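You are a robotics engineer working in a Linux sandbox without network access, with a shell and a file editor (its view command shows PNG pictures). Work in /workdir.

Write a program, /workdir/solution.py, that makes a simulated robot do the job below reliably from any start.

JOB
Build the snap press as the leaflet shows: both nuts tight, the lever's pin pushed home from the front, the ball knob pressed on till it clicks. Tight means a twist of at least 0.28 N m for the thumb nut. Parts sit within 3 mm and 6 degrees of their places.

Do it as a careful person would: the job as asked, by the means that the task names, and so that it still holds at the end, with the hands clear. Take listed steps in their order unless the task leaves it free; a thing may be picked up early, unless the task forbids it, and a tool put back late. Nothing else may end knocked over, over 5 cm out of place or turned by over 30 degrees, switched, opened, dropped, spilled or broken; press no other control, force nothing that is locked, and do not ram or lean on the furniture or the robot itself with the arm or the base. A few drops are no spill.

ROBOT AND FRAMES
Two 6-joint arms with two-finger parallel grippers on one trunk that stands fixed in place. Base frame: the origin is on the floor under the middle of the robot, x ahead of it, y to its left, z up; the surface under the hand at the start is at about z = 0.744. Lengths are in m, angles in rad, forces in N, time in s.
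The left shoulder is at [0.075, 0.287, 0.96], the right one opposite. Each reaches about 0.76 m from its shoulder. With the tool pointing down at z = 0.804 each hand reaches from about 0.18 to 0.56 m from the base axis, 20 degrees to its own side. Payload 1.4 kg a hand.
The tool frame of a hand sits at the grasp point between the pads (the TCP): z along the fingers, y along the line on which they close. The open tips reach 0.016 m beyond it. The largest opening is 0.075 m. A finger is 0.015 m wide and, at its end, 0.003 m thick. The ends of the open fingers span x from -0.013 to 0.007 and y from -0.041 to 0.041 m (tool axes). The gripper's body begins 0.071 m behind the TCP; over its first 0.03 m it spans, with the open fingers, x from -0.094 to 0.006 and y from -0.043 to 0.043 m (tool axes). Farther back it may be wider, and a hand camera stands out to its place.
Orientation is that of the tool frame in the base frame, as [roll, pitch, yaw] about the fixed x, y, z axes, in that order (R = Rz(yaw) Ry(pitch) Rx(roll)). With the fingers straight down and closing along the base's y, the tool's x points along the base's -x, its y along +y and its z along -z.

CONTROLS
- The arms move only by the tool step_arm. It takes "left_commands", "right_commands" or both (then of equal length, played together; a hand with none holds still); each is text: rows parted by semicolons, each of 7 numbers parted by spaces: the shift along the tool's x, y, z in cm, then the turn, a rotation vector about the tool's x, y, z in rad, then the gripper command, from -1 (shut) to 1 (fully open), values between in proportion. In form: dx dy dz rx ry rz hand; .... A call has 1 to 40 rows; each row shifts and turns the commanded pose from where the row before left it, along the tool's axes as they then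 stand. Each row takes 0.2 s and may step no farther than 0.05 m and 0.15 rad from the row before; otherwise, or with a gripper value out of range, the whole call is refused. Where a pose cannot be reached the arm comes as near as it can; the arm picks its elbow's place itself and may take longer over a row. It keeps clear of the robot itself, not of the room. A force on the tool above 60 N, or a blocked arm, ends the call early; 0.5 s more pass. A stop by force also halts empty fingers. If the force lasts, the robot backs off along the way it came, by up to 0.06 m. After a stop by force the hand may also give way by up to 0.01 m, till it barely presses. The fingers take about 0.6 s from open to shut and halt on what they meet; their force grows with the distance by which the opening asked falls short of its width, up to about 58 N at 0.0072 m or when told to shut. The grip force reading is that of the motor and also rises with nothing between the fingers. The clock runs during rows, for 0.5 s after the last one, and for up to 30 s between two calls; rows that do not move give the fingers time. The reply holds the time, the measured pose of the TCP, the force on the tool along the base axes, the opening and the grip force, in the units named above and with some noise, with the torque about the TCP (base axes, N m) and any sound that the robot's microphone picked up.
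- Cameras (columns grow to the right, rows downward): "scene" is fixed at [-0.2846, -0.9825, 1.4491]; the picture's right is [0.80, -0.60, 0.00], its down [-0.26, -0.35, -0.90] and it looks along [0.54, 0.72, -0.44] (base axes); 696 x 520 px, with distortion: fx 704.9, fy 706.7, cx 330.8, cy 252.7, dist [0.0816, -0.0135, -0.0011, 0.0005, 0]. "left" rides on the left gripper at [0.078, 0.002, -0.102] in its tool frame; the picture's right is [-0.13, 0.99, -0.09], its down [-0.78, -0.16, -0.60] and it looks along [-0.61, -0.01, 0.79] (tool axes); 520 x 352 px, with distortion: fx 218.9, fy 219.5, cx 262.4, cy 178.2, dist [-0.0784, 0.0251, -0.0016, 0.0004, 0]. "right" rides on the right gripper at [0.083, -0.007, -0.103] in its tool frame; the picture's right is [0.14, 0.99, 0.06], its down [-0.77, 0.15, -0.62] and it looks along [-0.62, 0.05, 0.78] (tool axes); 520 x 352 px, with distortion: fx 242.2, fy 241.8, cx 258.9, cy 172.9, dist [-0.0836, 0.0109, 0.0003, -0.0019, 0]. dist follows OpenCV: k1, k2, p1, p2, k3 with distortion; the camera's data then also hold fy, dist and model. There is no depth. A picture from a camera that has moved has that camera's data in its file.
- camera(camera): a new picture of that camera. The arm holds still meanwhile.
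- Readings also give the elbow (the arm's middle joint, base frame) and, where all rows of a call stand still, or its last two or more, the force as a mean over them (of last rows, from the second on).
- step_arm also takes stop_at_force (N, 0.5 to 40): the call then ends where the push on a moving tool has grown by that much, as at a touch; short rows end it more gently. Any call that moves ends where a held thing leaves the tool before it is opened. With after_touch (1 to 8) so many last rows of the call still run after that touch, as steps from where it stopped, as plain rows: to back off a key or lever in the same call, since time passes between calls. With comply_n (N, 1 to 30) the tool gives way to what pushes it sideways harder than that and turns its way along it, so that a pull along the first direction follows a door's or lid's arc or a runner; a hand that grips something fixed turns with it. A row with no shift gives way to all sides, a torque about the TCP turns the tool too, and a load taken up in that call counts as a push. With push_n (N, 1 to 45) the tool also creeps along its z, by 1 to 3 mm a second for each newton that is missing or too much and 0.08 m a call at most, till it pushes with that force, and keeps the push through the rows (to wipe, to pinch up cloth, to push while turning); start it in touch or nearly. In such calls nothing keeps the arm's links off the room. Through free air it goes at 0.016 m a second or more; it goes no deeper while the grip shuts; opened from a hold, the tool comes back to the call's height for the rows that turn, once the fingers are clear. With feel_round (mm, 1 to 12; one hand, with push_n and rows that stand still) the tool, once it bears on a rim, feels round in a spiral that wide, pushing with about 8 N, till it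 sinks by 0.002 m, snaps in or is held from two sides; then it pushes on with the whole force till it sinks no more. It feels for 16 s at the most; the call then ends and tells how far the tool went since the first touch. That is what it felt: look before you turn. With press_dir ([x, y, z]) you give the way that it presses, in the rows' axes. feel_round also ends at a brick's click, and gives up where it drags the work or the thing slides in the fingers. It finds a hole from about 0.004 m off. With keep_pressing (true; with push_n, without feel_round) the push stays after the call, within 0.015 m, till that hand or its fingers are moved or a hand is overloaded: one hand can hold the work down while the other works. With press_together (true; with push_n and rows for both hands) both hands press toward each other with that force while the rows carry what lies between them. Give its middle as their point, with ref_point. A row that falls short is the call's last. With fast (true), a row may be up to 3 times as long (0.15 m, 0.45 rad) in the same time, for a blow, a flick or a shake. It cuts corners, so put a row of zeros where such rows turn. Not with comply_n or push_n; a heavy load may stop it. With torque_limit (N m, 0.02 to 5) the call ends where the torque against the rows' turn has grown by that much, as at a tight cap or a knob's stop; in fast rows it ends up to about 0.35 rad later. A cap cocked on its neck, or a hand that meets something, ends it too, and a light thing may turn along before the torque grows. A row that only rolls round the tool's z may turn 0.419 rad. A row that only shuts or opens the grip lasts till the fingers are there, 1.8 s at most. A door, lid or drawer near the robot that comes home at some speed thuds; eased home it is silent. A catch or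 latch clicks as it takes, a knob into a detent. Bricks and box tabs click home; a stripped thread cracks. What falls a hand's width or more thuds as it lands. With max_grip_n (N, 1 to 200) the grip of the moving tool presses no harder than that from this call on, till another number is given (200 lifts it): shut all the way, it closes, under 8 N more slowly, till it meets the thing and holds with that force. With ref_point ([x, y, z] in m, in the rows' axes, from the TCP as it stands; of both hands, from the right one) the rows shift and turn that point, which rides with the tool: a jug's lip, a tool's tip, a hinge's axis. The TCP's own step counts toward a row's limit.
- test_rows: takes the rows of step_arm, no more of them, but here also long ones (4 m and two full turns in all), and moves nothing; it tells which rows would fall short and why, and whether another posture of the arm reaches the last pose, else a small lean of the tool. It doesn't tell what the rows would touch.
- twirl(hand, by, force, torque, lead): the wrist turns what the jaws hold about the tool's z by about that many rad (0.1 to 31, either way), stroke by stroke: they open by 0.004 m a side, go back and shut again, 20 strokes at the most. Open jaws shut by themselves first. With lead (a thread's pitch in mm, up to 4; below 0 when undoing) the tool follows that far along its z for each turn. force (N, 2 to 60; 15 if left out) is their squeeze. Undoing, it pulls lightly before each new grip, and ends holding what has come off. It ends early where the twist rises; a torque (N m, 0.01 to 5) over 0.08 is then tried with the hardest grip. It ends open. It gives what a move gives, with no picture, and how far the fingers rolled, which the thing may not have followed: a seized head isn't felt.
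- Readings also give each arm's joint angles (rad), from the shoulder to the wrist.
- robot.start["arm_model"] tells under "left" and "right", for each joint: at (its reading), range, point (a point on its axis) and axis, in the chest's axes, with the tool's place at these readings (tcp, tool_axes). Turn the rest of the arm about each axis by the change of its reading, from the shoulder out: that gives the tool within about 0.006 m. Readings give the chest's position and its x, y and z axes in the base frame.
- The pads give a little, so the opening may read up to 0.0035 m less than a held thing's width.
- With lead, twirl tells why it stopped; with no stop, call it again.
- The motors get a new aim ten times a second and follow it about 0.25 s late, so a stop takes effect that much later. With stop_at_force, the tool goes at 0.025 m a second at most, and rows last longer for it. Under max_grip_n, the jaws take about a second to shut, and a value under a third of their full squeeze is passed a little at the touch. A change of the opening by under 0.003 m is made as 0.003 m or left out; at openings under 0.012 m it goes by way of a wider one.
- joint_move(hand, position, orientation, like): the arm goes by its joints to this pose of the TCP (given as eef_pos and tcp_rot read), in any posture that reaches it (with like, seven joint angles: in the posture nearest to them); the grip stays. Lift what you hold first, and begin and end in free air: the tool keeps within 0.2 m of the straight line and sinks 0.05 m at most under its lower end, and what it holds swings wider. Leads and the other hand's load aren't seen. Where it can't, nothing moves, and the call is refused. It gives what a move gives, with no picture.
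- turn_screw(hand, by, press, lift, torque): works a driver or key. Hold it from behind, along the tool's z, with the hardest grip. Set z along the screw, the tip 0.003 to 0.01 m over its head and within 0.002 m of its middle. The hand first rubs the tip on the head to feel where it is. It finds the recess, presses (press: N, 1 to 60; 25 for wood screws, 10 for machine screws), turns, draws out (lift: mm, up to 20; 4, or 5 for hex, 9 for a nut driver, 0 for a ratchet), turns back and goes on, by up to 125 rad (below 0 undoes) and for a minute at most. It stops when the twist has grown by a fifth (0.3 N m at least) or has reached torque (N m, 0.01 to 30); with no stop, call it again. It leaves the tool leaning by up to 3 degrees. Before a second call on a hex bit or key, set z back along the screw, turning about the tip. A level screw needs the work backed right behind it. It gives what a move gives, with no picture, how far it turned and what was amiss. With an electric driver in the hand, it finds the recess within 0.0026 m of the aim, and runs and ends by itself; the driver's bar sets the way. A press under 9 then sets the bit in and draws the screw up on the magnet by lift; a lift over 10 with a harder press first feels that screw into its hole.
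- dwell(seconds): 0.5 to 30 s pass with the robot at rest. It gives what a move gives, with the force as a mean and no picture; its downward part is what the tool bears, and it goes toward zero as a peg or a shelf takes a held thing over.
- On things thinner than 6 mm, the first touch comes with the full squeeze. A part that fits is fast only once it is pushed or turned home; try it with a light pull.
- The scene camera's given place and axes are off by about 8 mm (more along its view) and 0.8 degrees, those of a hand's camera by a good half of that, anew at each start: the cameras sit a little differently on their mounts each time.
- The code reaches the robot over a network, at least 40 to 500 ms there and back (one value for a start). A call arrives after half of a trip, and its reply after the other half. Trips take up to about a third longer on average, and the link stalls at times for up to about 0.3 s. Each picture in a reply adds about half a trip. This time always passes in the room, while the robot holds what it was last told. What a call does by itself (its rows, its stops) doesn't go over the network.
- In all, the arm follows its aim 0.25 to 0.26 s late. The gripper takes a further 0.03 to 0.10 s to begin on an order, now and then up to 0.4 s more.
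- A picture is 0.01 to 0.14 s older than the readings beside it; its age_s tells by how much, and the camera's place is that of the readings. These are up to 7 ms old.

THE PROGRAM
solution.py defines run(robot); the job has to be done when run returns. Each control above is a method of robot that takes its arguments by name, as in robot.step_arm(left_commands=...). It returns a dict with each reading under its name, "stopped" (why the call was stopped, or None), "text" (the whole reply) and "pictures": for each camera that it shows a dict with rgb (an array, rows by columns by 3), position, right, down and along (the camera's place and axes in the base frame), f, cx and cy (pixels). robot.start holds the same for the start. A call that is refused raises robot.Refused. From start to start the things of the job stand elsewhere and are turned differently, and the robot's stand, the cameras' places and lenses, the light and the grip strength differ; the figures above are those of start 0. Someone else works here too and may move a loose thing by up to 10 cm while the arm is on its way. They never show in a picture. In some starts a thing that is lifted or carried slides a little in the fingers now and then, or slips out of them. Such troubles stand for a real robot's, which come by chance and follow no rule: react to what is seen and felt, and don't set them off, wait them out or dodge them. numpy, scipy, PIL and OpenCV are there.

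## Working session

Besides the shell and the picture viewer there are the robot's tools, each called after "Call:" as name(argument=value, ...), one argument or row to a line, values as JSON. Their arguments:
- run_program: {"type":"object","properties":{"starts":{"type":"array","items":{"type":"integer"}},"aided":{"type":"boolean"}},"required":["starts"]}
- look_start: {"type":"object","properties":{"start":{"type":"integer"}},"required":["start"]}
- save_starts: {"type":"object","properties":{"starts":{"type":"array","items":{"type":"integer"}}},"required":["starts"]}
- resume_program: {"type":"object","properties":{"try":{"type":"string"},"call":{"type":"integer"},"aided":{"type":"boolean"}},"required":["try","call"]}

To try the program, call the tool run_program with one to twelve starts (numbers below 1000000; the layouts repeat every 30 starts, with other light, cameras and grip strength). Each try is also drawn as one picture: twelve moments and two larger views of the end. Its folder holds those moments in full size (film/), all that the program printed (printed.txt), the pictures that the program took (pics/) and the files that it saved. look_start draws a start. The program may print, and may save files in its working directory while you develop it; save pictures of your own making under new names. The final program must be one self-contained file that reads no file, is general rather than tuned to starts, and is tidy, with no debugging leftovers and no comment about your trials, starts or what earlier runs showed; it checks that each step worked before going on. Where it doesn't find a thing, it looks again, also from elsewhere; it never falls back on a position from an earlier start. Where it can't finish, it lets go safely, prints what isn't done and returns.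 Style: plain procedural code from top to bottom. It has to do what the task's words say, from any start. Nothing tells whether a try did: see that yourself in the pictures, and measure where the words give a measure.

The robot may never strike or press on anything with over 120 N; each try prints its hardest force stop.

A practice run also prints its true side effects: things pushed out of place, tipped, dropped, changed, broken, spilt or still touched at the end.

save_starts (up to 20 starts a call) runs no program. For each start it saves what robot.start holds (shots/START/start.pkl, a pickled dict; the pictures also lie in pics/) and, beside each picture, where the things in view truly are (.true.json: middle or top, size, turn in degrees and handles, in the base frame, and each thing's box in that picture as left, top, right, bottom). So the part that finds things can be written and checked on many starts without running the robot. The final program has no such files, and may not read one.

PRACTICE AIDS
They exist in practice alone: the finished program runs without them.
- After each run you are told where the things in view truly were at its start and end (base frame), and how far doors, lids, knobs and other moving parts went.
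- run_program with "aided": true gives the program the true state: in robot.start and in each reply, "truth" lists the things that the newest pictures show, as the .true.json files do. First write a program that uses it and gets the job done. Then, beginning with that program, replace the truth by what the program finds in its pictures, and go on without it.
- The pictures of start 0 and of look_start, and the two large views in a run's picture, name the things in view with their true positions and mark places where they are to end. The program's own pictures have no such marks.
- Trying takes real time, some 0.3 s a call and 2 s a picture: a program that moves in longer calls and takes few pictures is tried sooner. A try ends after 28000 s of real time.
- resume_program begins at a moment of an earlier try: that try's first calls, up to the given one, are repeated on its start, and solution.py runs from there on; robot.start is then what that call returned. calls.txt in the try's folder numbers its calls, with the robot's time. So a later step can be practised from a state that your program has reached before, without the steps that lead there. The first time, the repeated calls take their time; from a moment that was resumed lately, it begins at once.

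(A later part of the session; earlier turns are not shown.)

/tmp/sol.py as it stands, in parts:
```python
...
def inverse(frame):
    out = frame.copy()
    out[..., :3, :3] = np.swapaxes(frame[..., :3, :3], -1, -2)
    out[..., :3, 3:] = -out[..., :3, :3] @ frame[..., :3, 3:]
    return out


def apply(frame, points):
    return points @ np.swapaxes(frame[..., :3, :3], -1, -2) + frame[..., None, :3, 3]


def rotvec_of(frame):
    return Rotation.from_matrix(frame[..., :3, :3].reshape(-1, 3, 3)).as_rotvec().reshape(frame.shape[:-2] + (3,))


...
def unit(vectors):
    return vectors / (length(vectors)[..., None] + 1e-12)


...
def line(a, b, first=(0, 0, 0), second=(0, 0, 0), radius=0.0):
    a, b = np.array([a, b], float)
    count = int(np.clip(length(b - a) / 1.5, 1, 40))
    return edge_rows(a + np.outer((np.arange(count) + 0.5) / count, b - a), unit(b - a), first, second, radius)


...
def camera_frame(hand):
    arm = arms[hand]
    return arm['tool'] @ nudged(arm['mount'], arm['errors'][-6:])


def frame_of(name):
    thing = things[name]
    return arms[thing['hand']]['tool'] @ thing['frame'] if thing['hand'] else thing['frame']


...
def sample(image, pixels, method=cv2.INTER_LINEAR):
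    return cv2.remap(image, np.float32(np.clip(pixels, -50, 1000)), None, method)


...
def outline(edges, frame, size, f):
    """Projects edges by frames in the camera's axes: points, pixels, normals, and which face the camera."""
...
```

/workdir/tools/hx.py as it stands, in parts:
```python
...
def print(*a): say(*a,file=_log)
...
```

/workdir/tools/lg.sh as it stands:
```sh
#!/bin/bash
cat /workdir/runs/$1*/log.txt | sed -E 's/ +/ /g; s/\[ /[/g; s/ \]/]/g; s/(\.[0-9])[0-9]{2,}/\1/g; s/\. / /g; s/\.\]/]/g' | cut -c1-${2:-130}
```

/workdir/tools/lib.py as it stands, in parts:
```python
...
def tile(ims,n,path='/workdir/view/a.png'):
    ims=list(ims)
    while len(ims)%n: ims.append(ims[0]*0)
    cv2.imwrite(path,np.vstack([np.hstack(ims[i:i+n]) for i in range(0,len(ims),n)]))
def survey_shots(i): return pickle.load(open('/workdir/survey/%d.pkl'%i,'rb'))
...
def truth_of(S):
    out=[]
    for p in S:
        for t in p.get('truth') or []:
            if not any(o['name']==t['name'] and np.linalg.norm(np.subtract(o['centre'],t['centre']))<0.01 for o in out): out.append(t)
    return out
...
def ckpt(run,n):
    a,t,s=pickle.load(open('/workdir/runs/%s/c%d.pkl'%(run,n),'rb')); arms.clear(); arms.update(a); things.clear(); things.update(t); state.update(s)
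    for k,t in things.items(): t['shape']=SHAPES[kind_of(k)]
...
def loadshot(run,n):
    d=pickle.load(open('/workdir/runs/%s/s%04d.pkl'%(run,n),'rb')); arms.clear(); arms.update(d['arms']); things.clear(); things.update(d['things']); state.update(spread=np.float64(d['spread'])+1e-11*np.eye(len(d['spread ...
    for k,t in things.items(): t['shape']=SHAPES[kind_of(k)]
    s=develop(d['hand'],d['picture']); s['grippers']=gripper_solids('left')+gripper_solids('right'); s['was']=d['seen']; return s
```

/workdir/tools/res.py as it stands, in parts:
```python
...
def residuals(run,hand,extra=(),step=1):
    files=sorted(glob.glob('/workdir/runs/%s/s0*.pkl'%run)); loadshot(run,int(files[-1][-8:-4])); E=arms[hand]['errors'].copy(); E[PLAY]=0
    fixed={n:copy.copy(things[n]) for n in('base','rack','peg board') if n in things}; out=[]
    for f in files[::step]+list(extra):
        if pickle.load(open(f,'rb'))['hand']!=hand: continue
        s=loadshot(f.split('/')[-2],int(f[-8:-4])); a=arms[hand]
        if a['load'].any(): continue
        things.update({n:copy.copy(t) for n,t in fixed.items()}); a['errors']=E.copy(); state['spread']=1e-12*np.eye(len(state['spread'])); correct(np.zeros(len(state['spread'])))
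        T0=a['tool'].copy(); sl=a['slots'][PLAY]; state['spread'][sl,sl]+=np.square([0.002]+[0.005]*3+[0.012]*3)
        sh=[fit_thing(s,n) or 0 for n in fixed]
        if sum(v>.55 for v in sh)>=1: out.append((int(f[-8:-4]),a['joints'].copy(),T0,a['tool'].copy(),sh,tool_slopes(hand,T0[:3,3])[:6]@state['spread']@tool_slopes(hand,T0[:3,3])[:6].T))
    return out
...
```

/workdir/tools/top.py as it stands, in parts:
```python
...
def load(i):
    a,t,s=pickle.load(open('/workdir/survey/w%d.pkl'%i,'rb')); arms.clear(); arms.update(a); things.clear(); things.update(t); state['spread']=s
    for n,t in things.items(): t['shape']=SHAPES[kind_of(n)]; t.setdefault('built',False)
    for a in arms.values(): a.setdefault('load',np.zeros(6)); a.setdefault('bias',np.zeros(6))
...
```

```bash
cd /workdir; for s in 38; do sed -n '/CHECKPOINT.*nut 1/,/CHECKPOINT.*nut 2/p' runs/037*$s/log.txt | sed -E 's/ +/ /g; s/\[ /[/g; s/ \]/]/g; s/\. / /g; s/\.\]/]/g' | grep -E 'stroke|tighten|grip|left the|confirm' | cut -c1-70 | head -42; done; sed -n '405,425p' runs/037_start38/calls.txt | cut -c1-200; ls runs/037_start38/a0[345]*
```

```text
grip nut 1 right w 27.6 26.6 s 0.984 [1.5 0.8 1.4]
confirm nut 1 [0.59] [0 0 9.5 0.2 0.8 0]
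tighten nut 1 left 21 23 9.5
 stroke 8.9 mm 0.00 Nm 0.0262 10.4 [-2.1 2.4 0.6]
 stroke 8.4 mm 0.08 Nm 0.0266 11.2 [-2.8 0 -0.1]
 stroke 7.9 mm 0.04 Nm 0.0262 9.8 [-1.9 0.6 0.4]
 stroke 7.4 mm 0.04 Nm 0.0262 10.4 [-1.4 1.1 0.1]
 stroke 6.9 mm 0.07 Nm 0.0262 9.5 [-2.2 1 0.8]
 stroke 6.4 mm 0.02 Nm 0.0266 10.6 [-2.7 0.1 0.2]
 stroke 5.9 mm 0.00 Nm 0.0262 9.7 [-0.7 0.8 0.2]
 stroke 5.4 mm 0.04 Nm 0.0262 10.2 [-0.1 0.7 -0.2]
 stroke 4.8 mm 0.04 Nm 0.0266 10.9 [-0.8 0 0.5]
 stroke 4.3 mm 0.00 Nm 0.0266 10.6 [-0.7 0.2 0.3]
 stroke 3.8 mm -0.02 Nm 0.0266 10.0 [-1.8 1.1 -0.7]
 stroke 3.3 mm 0.02 Nm 0.0266 10.3 [-2.7 2.2 0.3]
 stroke 2.8 mm 0.06 Nm 0.0266 9.9 [-2.5 1.7 1]
 stroke 2.3 mm 0.12 Nm 0.0266 14.4 [-3.7 0.6 0.7]
 [482] stopped in row 11 (left hand): the held thing left the tool; th
 stroke 1.8 mm 0.07 Nm 0.0239 0.3 [1.1 -1.9 -0.2]
 [487] stopped in row 16 (left hand): the held thing left the tool; th
 stroke 1.3 mm 0.03 Nm 0.0239 0.8 [0 -2.4 -0.7]
 [492] stopped in row 12 (left hand): the held thing left the tool; th
 stroke 0.7 mm 0.07 Nm 0.0239 0.9 [-0.6 0.4 -1.1]
 [497] stopped in row 11 (left hand): the held thing left the tool; th
 stroke 0.2 mm 0.05 Nm 0.0239 1.3 [-0.3 0.9 -1.8]
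 [502] stopped in row 12 (left hand): the held thing left the tool; th
 stroke -0.3 mm 0.06 Nm 0.0239 1.6 [-0.6 -1.3 -1.2]
 [507] stopped in row 16 (left hand): the held thing left the tool; th
 stroke -0.8 mm 0.03 Nm 0.0243 1.6 [-2.6 -1 -0.4]
 stroke -1.3 mm 0.13 Nm 0.0266 17.9 [-1.7 0.3 0.9]
 [517] stopped in row 20 (left hand): the held thing left the tool; th
 stroke -1.8 mm 0.03 Nm 0.0247 0.1 [0.2 -0.4 -0.6]
 stroke -1.8 mm 0.43 Nm 0.0266 50.7 [3 -4 -0.1]
 stroke -1.9 mm 0.52 Nm 0.0258 51.9 [0.8 -2.1 3.6]
 stroke -1.9 mm 0.59 Nm 0.0258 51.0 [2.1 -2.3 -0.2]
confirm nut 1 [0.63] [0 0.1 1.1 -0.6 0.6 -0]
405 677.1 s step_arm
406 677.5 s camera
407 681.6 s step_arm
408 685.0 s step_arm
409 685.3 s camera
410 688.0 s step_arm
411 689.7 s step_arm
412 694.8 s step_arm
413 696.5 s step_arm
414 701.8 s step_arm
415 703.1 s step_arm
416 704.8 s step_arm
417 709.8 s step_arm
418 711.5 s step_arm
419 716.9 s step_arm
420 718.2 s step_arm
421 719.8 s step_arm
422 724.9 s step_arm
423 726.6 s step_arm
424 731.9 s step_arm
425 733.2 s step_arm
runs/037_start38/a0309r.jpg
runs/037_start38/a0311r.jpg
runs/037_start38/a0313r.jpg
runs/037_start38/a0316r.jpg
runs/037_start38/a0322r.jpg
runs/037_start38/a0324r.jpg
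runs/037_start38/a0328r.jpg
runs/037_start38/a0337r.jpg
runs/037_start38/a0367r.jpg
runs/037_start38/a0369r.jpg
runs/037_start38/a0371r.jpg
runs/037_start38/a0374r.jpg
runs/037_start38/a0379r.jpg
runs/037_start38/a0381r.jpg
runs/037_start38/a0385r.jpg
runs/037_start38/a0406r.jpg
runs/037_start38/a0409l.jpg
runs/037_start38/a0527l.jpg
runs/037_start38/a0530r.jpg
runs/037_start38/a0532r.jpg
runs/037_start38/a0535r.jpg
runs/037_start38/a0541r.jpg
runs/037_start38/a0543r.jpg
runs/037_start38/a0547r.jpg
runs/037_start38/a0568r.jpg
runs/037_start38/a0570r.jpg
```

```bash
cd /workdir; sed -n '/CHECKPOINT 20/,/CHECKPOINT.*spring 1/p' runs/037*31/log.txt | sed -E 's/ +/ /g; s/\[ /[/g; s/ \]/]/g; s/(\.[0-9]{2})[0-9]{1,}/\1/g; s/\. / /g; s/\.\]/]/g' | grep -v '^ \[-\?[0-9.]* ' | cut -c1-100 | sed -n '1,110p'
```

```text
CHECKPOINT 20 0 die table t=28
pick head left 2.7 skew 0
 look 23 l ba67 he59
 look 25 l ba55 he48
 look 28 l ba59 he46
grip head left w 29.8 29.8 s 0.99 [0.3 -0.5 -0.8]
 look 32 l ba57 he41
aside head 2.5
 look 34 l ba68 he48
 look 40 l ba71 le68
confirm head [0.55] [-46.6 169 -101.1 -0.2 0 90.2]
 look 42 l di80
 look 44 l gu75 le65 di75
find_near die table [0.28 0.29 0.26 0.25 0.21] [0.68 0.46 0.73] [-0.02 -0.03 0.99]
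confirm die table [0.81 0.73] [224.4 300.6 -20.3 -0.8 -0.2 95.7]
draw die table -2.3 [-50 52 45] [-73 -27 0]
 look 46 l ba80 sp67 pe54 ra88 he63 le67 di79
 look 48 l ba75 ra83 lo59 he78 di78
 look 51 l di75
 look 60 l ba69 sp62 ra82 lo83 ra67 pi86
 look 62 l 
find_near die table [0.33 0.33 0.31 0.31 0.29] [0.60 0.43 0.73] [0.03 -0.02 0.99]
confirm die table [0.76 0.76] [143.9 279.7 -19.4 -0.2 -0.2 100.2]
draw die table inf [10 50 -80] [-5 -21 0]
pick die table left 11.6 skew 10
 look 64 l ba76 sp83 he73 le79 di74 kn89
 look 66 l ba74 pe78 nu55 he71 le72 di71 kn87
 look 69 l ba74 he72 le64 di65 kn92
grip die table left w 27.4 26.9 s 0.99 [0.7 -0.7 -0.8]
 look 73 l ba74 di72
carry die table inf
aside die table 8.7
 [74] stopped in row 22 (left hand): the held thing left the tool; the commanded pose is now the mea
Trying again: the die table slipped out
 look 76 l ba71 sp55 sp54 pe81 ra83 nu52 ra71 kn87
 look 78 l ba71 sp47 sp65 pe73 ra70 nu56 nu60 lo86 pi67 kn78
find_near die table [0.16 0.14 0.17 0.16 0.16] [0.50 0.01 0.75] [-0.06 -0.09 0.99]
confirm die table [0.23 0.59] [2.2 -125 5.3 -3.5 8.4 -48.4]
 look 80 l ba55 sp50 sp49 pe64 ra81 nu40 nu60! lo78 ra78 pi79 di6 fe37
 look 82 l ba57 sp50 ra75 lo73 he61 di10 fe72
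find_near die table [0.1 0.09 0.14 0.14 0.16] [0.60 0.00 0.76] [-0.63 0.04 0.77]
confirm die table [0.81 0.8] [93.1 -147.3 5.3 1.9 39.5 5.4]
draw die table -1.7 [-44 47 -8] [-31 72 0]
 look 84 l ba52 sp56 sp50 pe79 ra74 nu71 nu45 lo66 ra63 pi72 di17 kn77
Trying again: the die table is not where it was
 look 87 l sp74 sp51 pe77 ra82 nu72 nu38 lo74 ra63 pi76
 look 89 l sp41 sp39 pe69 ra79 nu61 nu37 lo68 ra74 pi82 fe44
find_near die table [0.18 0 0.2 0.16 0.17] [0.72 -0.18 0.74] [-0.15 0.11 0.98]
confirm die table [0.6] [198.4 -339.8 -7 4 11.4 37.2]
 look 92 r di13 fe68
 look 94 r ra63 lo49 ra66 pi63 di5 fe45
find_near die table [0.09 0.1 0 0 0] [0.77 -0.31 0.73] [-0.18 -0.10 0.97]
confirm die table [0.32] [232 -481.3 -14.8 7 12.8 -116.5]
 look 96 r ra71 lo54 ra74 pi48 fe65
find_near die table [0 0 0 0 0] [0.83 -0.32 0.73] [-0.15 -0.17 0.97]
 look 98 r fe66
find_near die table [0 0 0 0 0] [0.79 -0.33 0.73] [0.02 0.23 0.97]
 look 100 r ba63 sp58 sp50 pe74 ra79 nu67 nu17 lo69 ra65 pi72 he67 fe68
 look 102 r ba66 sp73 sp61 pe54 ra74 nu9 lo74 ra65 pi51 fe67
 look 104 r ba67 sp49 sp50 pe72 ra70 nu65 nu16 lo69 ra67 pi69 kn78
find_near die table [0 0 0 0.12 0] [0.58 0.18 0.75] [0.09 -0.79 0.59]
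confirm die table [0.53 0.51] [97.5 33.2 3.2 -38 42.4 -94.8]
draw die table -1.4 [34 30 5] [-46 -26 0]
 look 107 l ba46 di33
Trying again: the die table is not where it was
 look 110 l ba55
 look 112 l ba61 sp69 pe89 ra82 nu74 nu64 lo64 ra62 pi69
find_near die table [0 0.07 0.13 0 0] [0.50 0.20 0.85] [0.02 0.54 0.83]
confirm die table [0.2 0.51] [13.4 63.9 97.9 24.6 -27.7 -81.1]
 look 114 l ba72 sp62 pe74 ra73 nu66 lo79 ra63 he57
find_near die table [0.2 0.2 0.19 0.19 0.19] [0.37 0.13 0.73] [-0.02 -0.00 1]
confirm die table [0.81 0.82] [-117.6 4.6 -18.4 -0.5 0.2 -97]
pick die table left 6.8 skew 0
 look 116 l ba77 sp51 sp59 pe83 ra72 nu75 nu61 ra70 pi78 he74 le66 di78 kn68
 look 118 l ba79 sp44 sp57 pe81 ra69 nu66 nu57! ra75 pi82 he76 le73 di71 kn70
 look 121 l ba74 sp41 sp51 pe83 ra75 nu58 nu43 ra78 pi79 he71 di70
grip die table left w 51.8 51.2 s 0.99 [-1.4 0.1 -0.4]
 look 125 l ba73 di69
carry die table 2.9
aside die table 9.2
 look 127 l ba43 di70
 look 131 l ba43 di71
entered die table 1
 look 151 l ba45 sp48 pe89 ra78 lo68 pi78
confirm die table [0.77] [0.2 -0 0.3 -0.5 0.3 0.3]
DONE die table [0.2 -0 0.3 -0.5 0.3 0.3]
CHECKPOINT 151 1 lower die t=336
pick lower die right 0.9 skew 0
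 look 154 r sp53 ra76 nu13 lo72 ra70 pi70 fe65
 look 156 r sp37 ra78 nu13 lo65 ra70 pi68 fe70
 look 159 r sp36 ra75 lo66 ra73 pi78
grip lower die right w 21.9 20.5 s 0.99 [-1.3 -0.2 -1.4]
 look 163 r lo62
carry lower die 0.3
 look 165 r ba61 di61 lo55
 look 169 r ba60 di62 lo59
entered lower die 1
 look 179 r ba62 he65 le62 di66 fe35
confirm lower die [0.67] [-0.1 0.2 0 -0.3 0.6 0]
DONE lower die [-0.1 0.2 0 -0.3 0.6 0]
CHECKPOINT 179 2 fence t=379
 look 181 r ba71 ra78 fe69
 look 183 r fe61
find_near fence [0.32 0.33 0.29 0.28 0.27] [0.76 -0.09 0.73] [0.00 0.00 1]
confirm fence [0.68 0.59] [201.4 -265 -16.2 0.3 -0.3 -64.7]
draw fence -0.3 [-26 56 49] [-40 -20 0]
 look 185 r ra75 ra60 pi60 fe38
Trying again: the fence is not where it was
 look 188 r 
 look 190 r sp64 pe83 ra81 nu59 pi59
```

```bash
cd /workdir; cat tools/mm.py tools/top.py tools/why.py tools/p2.py tools/par.sh; cat tools/lib.py
```

```text
"""mm.py RUN scale cols [crop x0,y0,x1,y1] n n n : montage of annotated pictures"""
import sys,glob,cv2,numpy as np
run,k,cols=sys.argv[1],float(sys.argv[2]),int(sys.argv[3]); a=sys.argv[4:]; crop=None; ims=[]
for x in a:
    if ',' in x: crop=eval(x); continue
    if '_start' in x: run=x; continue
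    f=min(glob.glob('/workdir/runs/%s/a[0-9]*.jpg'%run),key=lambda f:abs(int(f[-9:-5])-int(x))) if x.isdigit() else '/workdir/runs/%s/%s'%(run,x); im=cv2.imread(f)
    if crop: im=im[crop[1]:crop[3],crop[0]:crop[2]]
    im=cv2.resize(im,None,fx=k,fy=k,interpolation=cv2.INTER_AREA if k<1 else cv2.INTER_CUBIC); cv2.putText(im,x,(3,13),0,.45,(0,255,0)); ims.append(im)
while len(ims)%cols: ims.append(ims[0]*0)
cv2.imwrite('/workdir/view/a.png',np.vstack([np.hstack(ims[i:i+cols]) for i in range(0,len(ims),cols)]))
from lib import *
def load(i):
    a,t,s=pickle.load(open('/workdir/survey/w%d.pkl'%i,'rb')); arms.clear(); arms.update(a); things.clear(); things.update(t); state['spread']=s
    for n,t in things.items(): t['shape']=SHAPES[kind_of(n)]; t.setdefault('built',False)
    for a in arms.values(): a.setdefault('load',np.zeros(6)); a.setdefault('bias',np.zeros(6))
COL=dict(green=(60,140,40),white=(200,120,120),dark=(30,30,30),yellow=(0,170,220),red=(0,0,230),steel=(150,150,150),wood=(80,130,190),paper=(200,200,200))
def topview(k=420):
    im=np.full((int(.62*k),int(1.15*k),3),255,np.uint8)
    px=lambda P:np.c_[(0.62-P[:,1])*k,(0.8-P[:,0])*k].astype(int)
    for h in HANDS:
        for r in(.48,.61,.67): cv2.circle(im,tuple(px(FOOT[h][None])[0].tolist()),int(r*k),(235,220,220),1)
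    for n in present():
        t=things[n]
        for u in px(apply(frame_of(n),t['shape']['edges'][:,:3]*MM*t['size'])): cv2.circle(im,tuple(u.tolist()),6 if n=='knob' else 0,COL[t['shape']['colour']],-1)
    return im
if __name__=='__main__':
    ims=[]
    for i in eval(sys.argv[1]):
        load(i); im=topview(330); cv2.putText(im,str(i),(4,14),0,.5,(0,0,0)); cv2.rectangle(im,(0,0),im.shape[1::-1],(0,0,0)); ims.append(im)
    tile(ims,5)
from top import *
import collections
def put(h,q): arms[h]['joints']=q; correct(np.zeros(len(state['spread'])))
def upto(i,name):
    load(i)
    for h in HANDS: put(h,PARKED[h]); arms[h]['opening']=0
    for n in list(SEATS)[:list(SEATS).index(name)-(name=='pin')]: things[n]['frame']=seat_of(n)
def blocker(hand,q,op,name):
    c,r=arm_beads(hand,q[None],np.array([op]),[name]); g=gaps_of(hand,q[None],np.array([op]),[name],PARKED[OTHER[hand]][None])[0][0]; k=g.argmin()
    who=[n for n in present() if n!=name and gaps_to_room(c,r,[name,n])[0,k]>g[k]+1e-6]
    if gaps_to_room(c,r,[name])[0,k]>g[k]+1e-6: who=['arm']
    nf=2*len(FINGER_BEADS); part='finger' if k<nf else 'palm' if k<nf+len(PALM_BEADS) else 'cam' if k<nf+len(PALM_BEADS)+5 else 'wrist' if k<nf+len(PALM_BEADS)+9 else 'fore'
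    return g[k],(who or ['room'])[0]+'/'+part
def why(name,hand,frame,lift):
    G,W,C=grasps_of(name,hand); T=((frame@PINCHES[kind_of(name)][0])[None]@G[:,None]); W=np.broadcast_to(W[:,None],T.shape[:2]).ravel(); T=T.reshape(-1,4,4)
    st=[T,backed_off(T,.035),pose(lift)@T]; Q=np.array([joints_wanted(hand,s) for s in st]); room=room_to_move(Q).min(0); room[T[:,2,2]>.3]=-9
    ok=np.flatnonzero(room>0)
    if not len(ok): return 'no reach %.2f %s'%(room.max(),Q[0,room.argmax()].round(1))
    g=np.array([gaps_of(hand,q[ok],W[ok]+.01,[name],PARKED[OTHER[hand]][None])[0].min(1) for q in Q]); o=np.argsort(-g.min(0))[:25]
    B=[blocker(hand,Q[g[:,k].argmin(),ok[k]],W[ok[k]]+.01,name) for k in o]
    d={}
    for a,b in B: d.setdefault(b,round(float(a*1000),1))
    free=ok[g.min(0)>0]
    return '%d reach %d free(grasps %s) %s'%(len(ok),len(free),sorted(set((free//len(PINCHES[kind_of(name)][0])).tolist()))[:12],d)
def both(i,n):
    upto(i,n); print(i,n,frame_of(n)[:3,3])
    for h in HANDS: print('  ',h,'pick',why(n,h,frame_of(n),lift_for(n))); print('        seat',why(n,h,seat_of(n),seat_of(n)[:3,2]*(SEATS[n][2][0]+10)*MM))
"""kinematic dry run of the whole job on the surveyed worlds"""
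import lib
from top import *
out=[]
def put(h,q):
    arms[h]['errors'][:]=0; arms[h]['joints']=q; arms[h]['read']=tool_at(h,q); correct(np.zeros(len(state['spread'])))
def follow(h,path,load=None):
    if room_to_move(path).min()<-0.03: out.append('REACH%.2f@%s'%(room_to_move(path).min(),sys._getframe(2).f_code.co_name))
    put(h,path[-1]); arms[h]['torque']=np.ones(3)
    if 'knob' in held_by(h) and offset_of('knob')[2]<0 and is_engaged('knob'): things['knob']['fast']=True
    return True
def set_jaws(h,o): arms[h]['opening']=o; arms[h]['width']=o or W[0]
W=[0]; _grip=lib.grip; _pick=lib.pick_up
def grip(n,hold): W[0]=hold['width']-.00085; _grip(n,hold); W[0]=.027
def pick_up(n,H):
    if H['cost']>2.5 or n=='head': out.append('%s%s%.0f'%(n[:2],H['hand'][0].upper(),H['cost']))
    _pick(n,H)
def seek(n): things[n]['lost']=False
def fis(n,s): believe_on(n,*SEATS[n][:2],doubt_of(0,0,0,0)); return True
def pr(*a):
    if a[0] in('aside','draw'): out.append('%s%.0f'%(a[0][:2]+'>',a[2]))
    if a[0].startswith(('Try','Stop','The')) and a[0]!='The press is built.': out.append('['+str(a[-1])+']')
lib.__dict__.update(follow=follow,set_jaws=set_jaws,grip=grip,pick_up=pick_up,seek=seek,find_in_seat=fis,confirm=lambda n,s:True,look=lambda h,n=None:dict(seen={}),print=pr,rel=lambda n:np.zeros(6),
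  press_in=lambda n,l,m:(move_part(n,max(l,-.0005)*EZ),True)[1],watch=lambda n,h:0)
for i in eval(sys.argv[1]):
    load(i); t0=time.time(); out.clear()
    for t in things.values(): t['fast']=False
    for h in HANDS: put(h,PARKED[h]); arms[h].update(opening=OPEN,force=0)
    try:
        for step in STEPS: carry_out(*step)
    except Trouble as e: out.append('FAIL '+str(e))
    o=[x for k,x in enumerate(out) if x not in out[:k] or len(x)<6]
    print(i,'%.0fs'%(time.time()-t0),' '.join(o)[:260],flush=True)
#!/bin/bash
# par.sh script  : runs even and odd layouts side by side
export OMP_NUM_THREADS=1 OPENBLAS_NUM_THREADS=1; cd /workdir/tools
timeout 500 python $1 "range(0,30,2)" $2 > /tmp/o0 2>&1 & timeout 500 python $1 "range(1,30,2)" $2 > /tmp/o1 2>&1; wait; cat /tmp/o0 /tmp/o1 | sort -s -n -k1,1
"""dev: loads the source parts into one namespace"""
import glob,pickle,sys,time,os
for _f in sorted(glob.glob('/workdir/src/*.py')): exec(compile(open(_f).read(),_f,'exec'))
np.set_printoptions(precision=3,suppress=True,linewidth=200)
def tile(ims,n,path='/workdir/view/a.png'):
    ims=list(ims)
    while len(ims)%n: ims.append(ims[0]*0)
    cv2.imwrite(path,np.vstack([np.hstack(ims[i:i+n]) for i in range(0,len(ims),n)]))
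def survey_shots(i): return pickle.load(open('/workdir/survey/%d.pkl'%i,'rb'))
def readpose(r,h): return pose(r[h+'_eef_pos'],Rotation.from_euler('xyz',r[h+'_tcp_rot']).as_rotvec())
def campose(p):
    M=np.eye(4); u,_,v=np.linalg.svd(np.c_[p['right'],p['down'],p['along']]); M[:3,:3]=u@v; M[:3,3]=p['position']; return M
def truth_of(S):
    out=[]
    for p in S:
        for t in p.get('truth') or []:
            if not any(o['name']==t['name'] and np.linalg.norm(np.subtract(o['centre'],t['centre']))<0.01 for o in out): out.append(t)
    return out
def draw(shot,k=2,names=None,extra=None):
    im=cv2.resize(np.uint8(np.clip(shot['rgb'][:,:,::-1],0,255)),None,fx=k,fy=k,interpolation=cv2.INTER_CUBIC)
    def dots(u,col):
        for a in u: cv2.circle(im,tuple(np.round(((a+.5)*k-.5)*8).astype(int).tolist()),5,col,-1,cv2.LINE_AA,3)
    for n in (present() if names is None else names):
        t=things[n]; e=visible_edges(shot,t['shape']['edges'],frame_of(n),t['size'],all_bodies())
        if len(e): dots(outline(e,inverse(shot['camera'])@frame_of(n),t['size'],shot['f'])[1],(0,255,255) if shot['seen'].get(n,1)>0.4 else (255,0,255))
    if extra is not None: dots(extra,(255,255,0))
    return np.ascontiguousarray(im[::-1,::-1])
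class Fake: pass
def fake_begin(S):
    r=Fake(); r.start=dict(S[0]['state'],pictures={'left':S[0],'right':S[1]}); begin(r)
def plot(series,w=520,h=260,title=''):
    im=np.full((h,w,3),255,np.uint8); lo=min(np.min(y) for y,_,_ in series); hi=max(np.max(y) for y,_,_ in series)+1e-9
    cv2.line(im,(0,int(h-10-(0-lo)/(hi-lo)*(h-20))),(w,int(h-10-(0-lo)/(hi-lo)*(h-20))),(220,220,220))
    for y,c,t in series:
        P=np.c_[np.linspace(5,w-5,len(y)),h-10-(np.array(y)-lo)/(hi-lo)*(h-20)].astype(np.int32); cv2.polylines(im,[P],False,[(0,0,255),(0,160,0),(255,0,0),(200,0,200),(0,170,220),(0,0,0)][c],t,cv2.LINE_AA)
    cv2.putText(im,'%s %.1f..%.1f'%(title,lo,hi),(4,12),0,.45,(0,0,0)); return im
import json
def ckpt(run,n):
    a,t,s=pickle.load(open('/workdir/runs/%s/c%d.pkl'%(run,n),'rb')); arms.clear(); arms.update(a); things.clear(); things.update(t); state.update(s)
    for k,t in things.items(): t['shape']=SHAPES[kind_of(k)]
def picture(path):
    p=json.load(open(path[:-4]+'.json')); p['rgb']=cv2.imread(path)[:,:,::-1]; return p
def loadshot(run,n):
    d=pickle.load(open('/workdir/runs/%s/s%04d.pkl'%(run,n),'rb')); arms.clear(); arms.update(d['arms']); things.clear(); things.update(d['things']); state.update(spread=np.float64(d['spread'])+1e-11*np.eye(len(d['spread'])),readings=d['readings'])
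    for k,t in things.items(): t['shape']=SHAPES[kind_of(k)]
    s=develop(d['hand'],d['picture']); s['grippers']=gripper_solids('left')+gripper_solids('right'); s['was']=d['seen']; return s
```

```bash
cd /workdir; python tools/mm.py 037_start31 0.45 3 76 78 80 82 84 89 104 112 185
```

```text
(no output)
```

View /workdir/view/a.png

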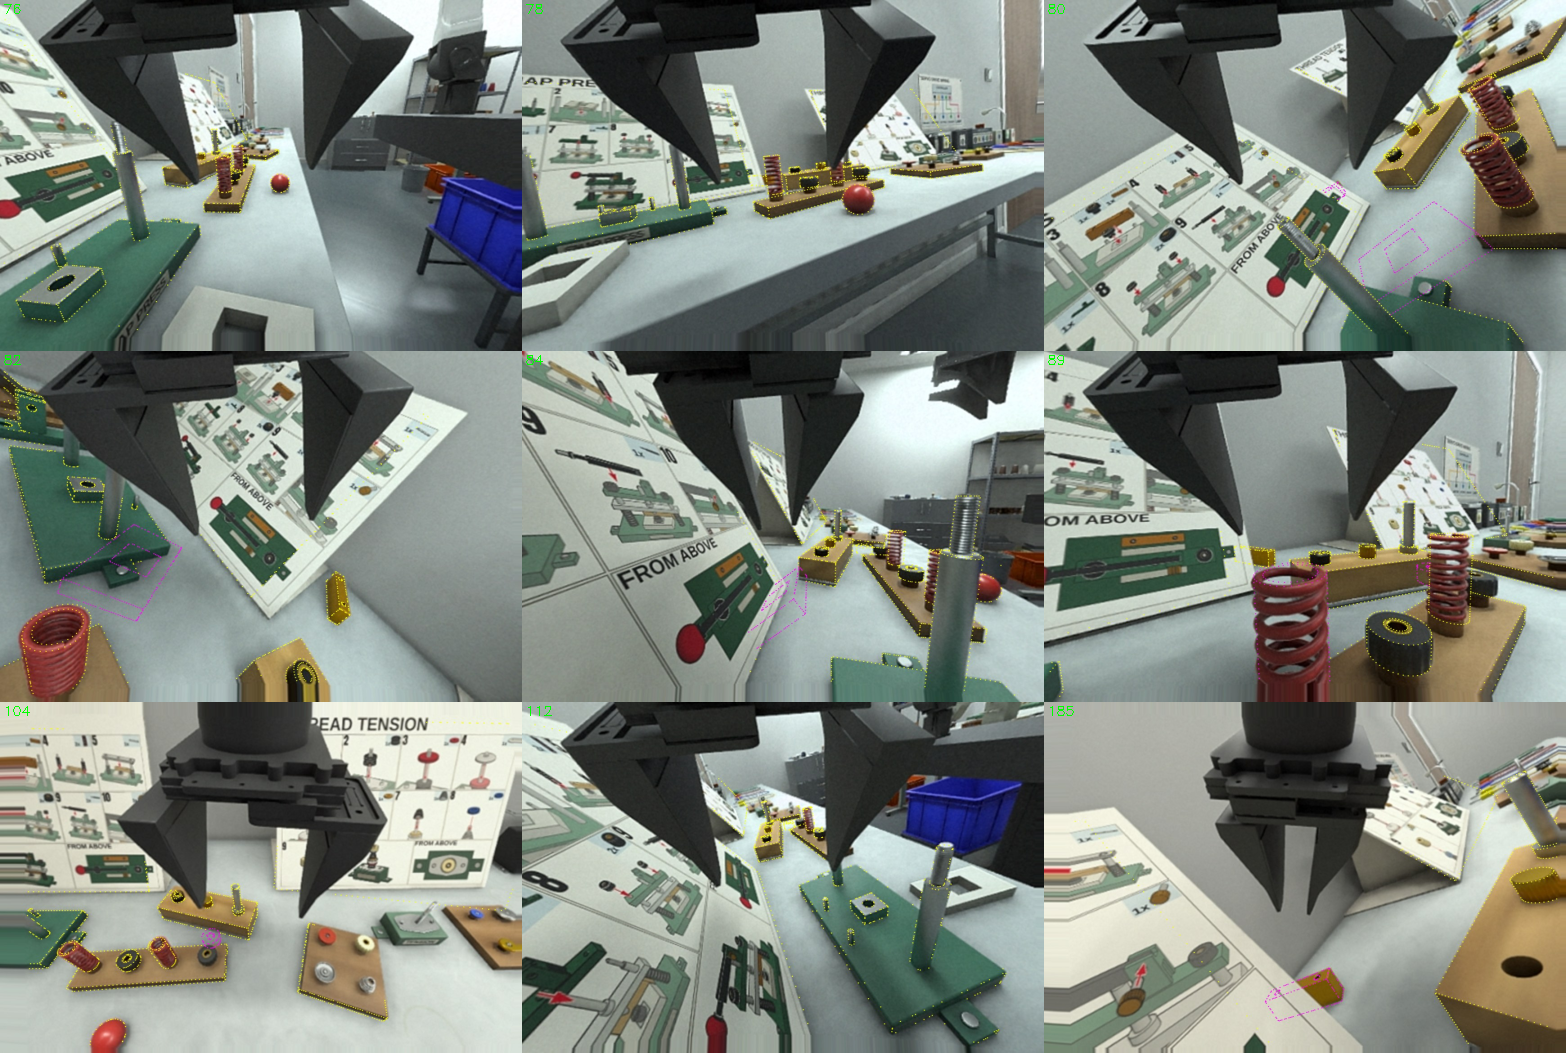

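```bash
cd /workdir/tools; nproc; free -g | head -2; df -h /workdir | tail -1; ls ../shots | tr '\n' ' '; python - <<'E'
from lib import *
S=survey_shots(1); T=truth_of(S)
for t in T:
    if 'leaf' in t['name'] or 'card' in t['name']: print(t)
print([t['name'] for t in T])
for s in (31,33,34,38,41,44):
    ckpt('037_start%d'%s,20); T=truth_of(survey_shots(s%30))
    B=frame_of('base')
    for n in ('leaflet 1','leaflet 2'):
        F=frame_of(n); sz=things[n]['size']; print(s,n,(inverse(B)@F)[:3,3],round(sz,3),(rotvec_of(inverse(B)@F)/DEG).round(1))
E
```

```text
2
               total        used        free      shared  buff/cache   available
Mem:               3           0           3           0           0           3
/dev/vda        252G  4.7G   77G   6% /
0 1 10 11 12 13 14 15 16 17 18 19 2 20 21 22 23 24 25 26 27 28 29 3 30 31 32 33 4 5 6 60 61 62 63 7 8 9 ['die table', 'edge fence', 'lower die', 'return spring', 'return spring', 'guide bar', 'ram', 'press head', 'press lever', 'pivot pin', 'thumb nut', 'thumb nut', 'ball knob', 'tension disc', 'parts board', 'cone spring', 'tension nut', 'felt washer', 'peg board', 'pin rack']
31 leaflet 1 [0.106 0.016 0.   ] 0.989 [-0.  -0.  -0.6]
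31 leaflet 2 [ 0.079 -0.678  0.   ] 1.04 [-0.  -0.  -8.2]
33 leaflet 1 [0.107 0.004 0.   ] 1.033 [-0.  -0.  -0.1]
33 leaflet 2 [ 0.091 -0.677  0.   ] 1.032 [-0.  -0.   0.2]
34 leaflet 1 [0.106 0.    0.   ] 1.04 [ 0.  -0.  -0.3]
34 leaflet 2 [ 0.106 -0.658 -0.   ] 0.92 [ 0.  -0.   0.3]
38 leaflet 1 [ 0.105 -0.023 -0.   ] 1.0 [0. 0. 2.]
38 leaflet 2 [ 0.111 -0.689 -0.   ] 0.999 [0.  0.  0.5]
41 leaflet 1 [ 0.093 -0.035 -0.   ] 1.018 [0. 0. 1.]
41 leaflet 2 [ 0.109 -0.689 -0.   ] 1.04 [0. 0. 0.]
44 leaflet 1 [ 0.103 -0.062  0.   ] 0.973 [-0. -0. -2.]
44 leaflet 2 [ 0.128 -0.686  0.   ] 0.967 [-0.  -0.  -0.4]
```

```bash
cd /workdir/tools; python - <<'E'
from lib import *
ims=[]
for run,ns in (('037_start31',(4,8,82,104,185,190)),('037_start44',(4,8,106))):
  for n in ns:
    s=loadshot(run,n); s['camera']=camera_frame(s['hand'])
    im=cv2.resize(np.uint8(np.clip(s['rgb'][:,:,::-1],0,255)),None,fx=.9,fy=.9)
    for nm in ('leaflet 1','leaflet 2'):
        a,t,_=pickle.load(open('/workdir/runs/%s/c20.pkl'%run,'rb'))
        F=frame_of(nm) if nm in things else (frame_of('base') if 'base' in things else t['base']['frame'])@inverse(t['base']['frame'])@t[nm]['frame']
        _,px,_,ok=outline(LEAFLET['edges'],inverse(s['camera'])@F,t[nm]['size'],s['f'])
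        for u in px[ok]: cv2.circle(im,tuple(np.clip(u*.9,-9,999).astype(int).tolist()),1,(0,0,255),-1)
    ims.append(np.ascontiguousarray(im[::-1,::-1]))
tile(ims,3)
E
```

```text
(no output)
```

View /workdir/view/a.png

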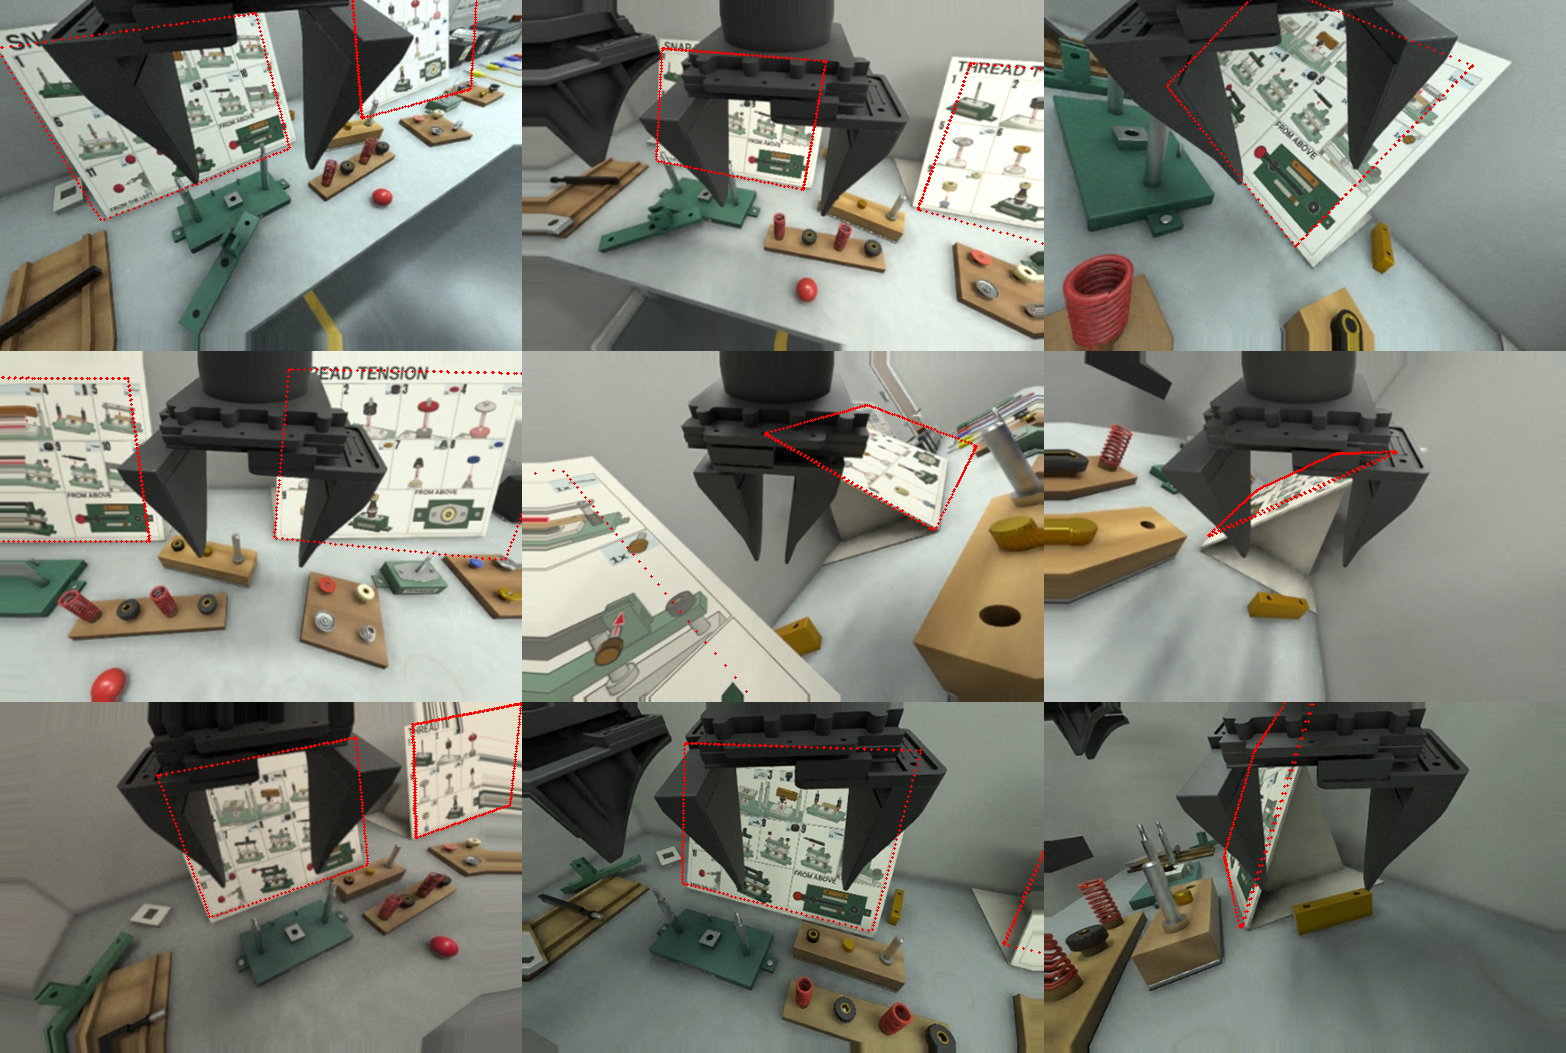

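```bash
cd /workdir/tools; python - <<'E'
from lib import *
ims=[]
up=unit(np.array([148,0,260.]))
u,v=np.meshgrid(np.arange(260,-260,-1.),np.arange(340,-20,-1.))
P=(np.array([0,0,9.])+u[...,None]*EY+v[...,None]*up).reshape(-1,3)*MM
def rect(run,n,nm):
    s=loadshot(run,n); cam=camera_frame(s['hand'])
    a,t,_=pickle.load(open('/workdir/runs/%s/c20.pkl'%run,'rb'))
    F=frame_of('base')@inverse(t['base']['frame'])@t[nm]['frame']
    X=apply(inverse(cam)@F,P); px=X[:,:2]/np.maximum(X[:,2:],.02)*s['f']+CANVAS/2
    px=px.reshape(u.shape+(2,)); w=sample(np.float32(s['clear']),px)
    return sample(s['rgb'],px)[...,::-1]*w[...,None],w
for run,nm in (('037_start31','leaflet 1'),('037_start33','leaflet 1'),('037_start38','leaflet 2')):
    R=[]
    for f in sorted(glob.glob('/workdir/runs/%s/s0*.pkl'%run))[4:60]:
        n=int(f[-8:-4]); im,w=rect(run,n,nm); R.append((w.mean(),n,im))
    R.sort(key=lambda r:-r[0])
    for w,n,im in R[:3]:
        im=np.uint8(np.clip(im,0,255)).copy(); cv2.putText(im,str(n),(4,12),0,.5,(0,255,0))
        for k in range(10,520,50): cv2.line(im,(k,350),(k,359),(0,0,255))
        for k in range(40,360,50): cv2.line(im,(0,k),(9,k),(0,0,255))
        ims.append(im)
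tile(ims,3)
E
```

```text
(no output)
```

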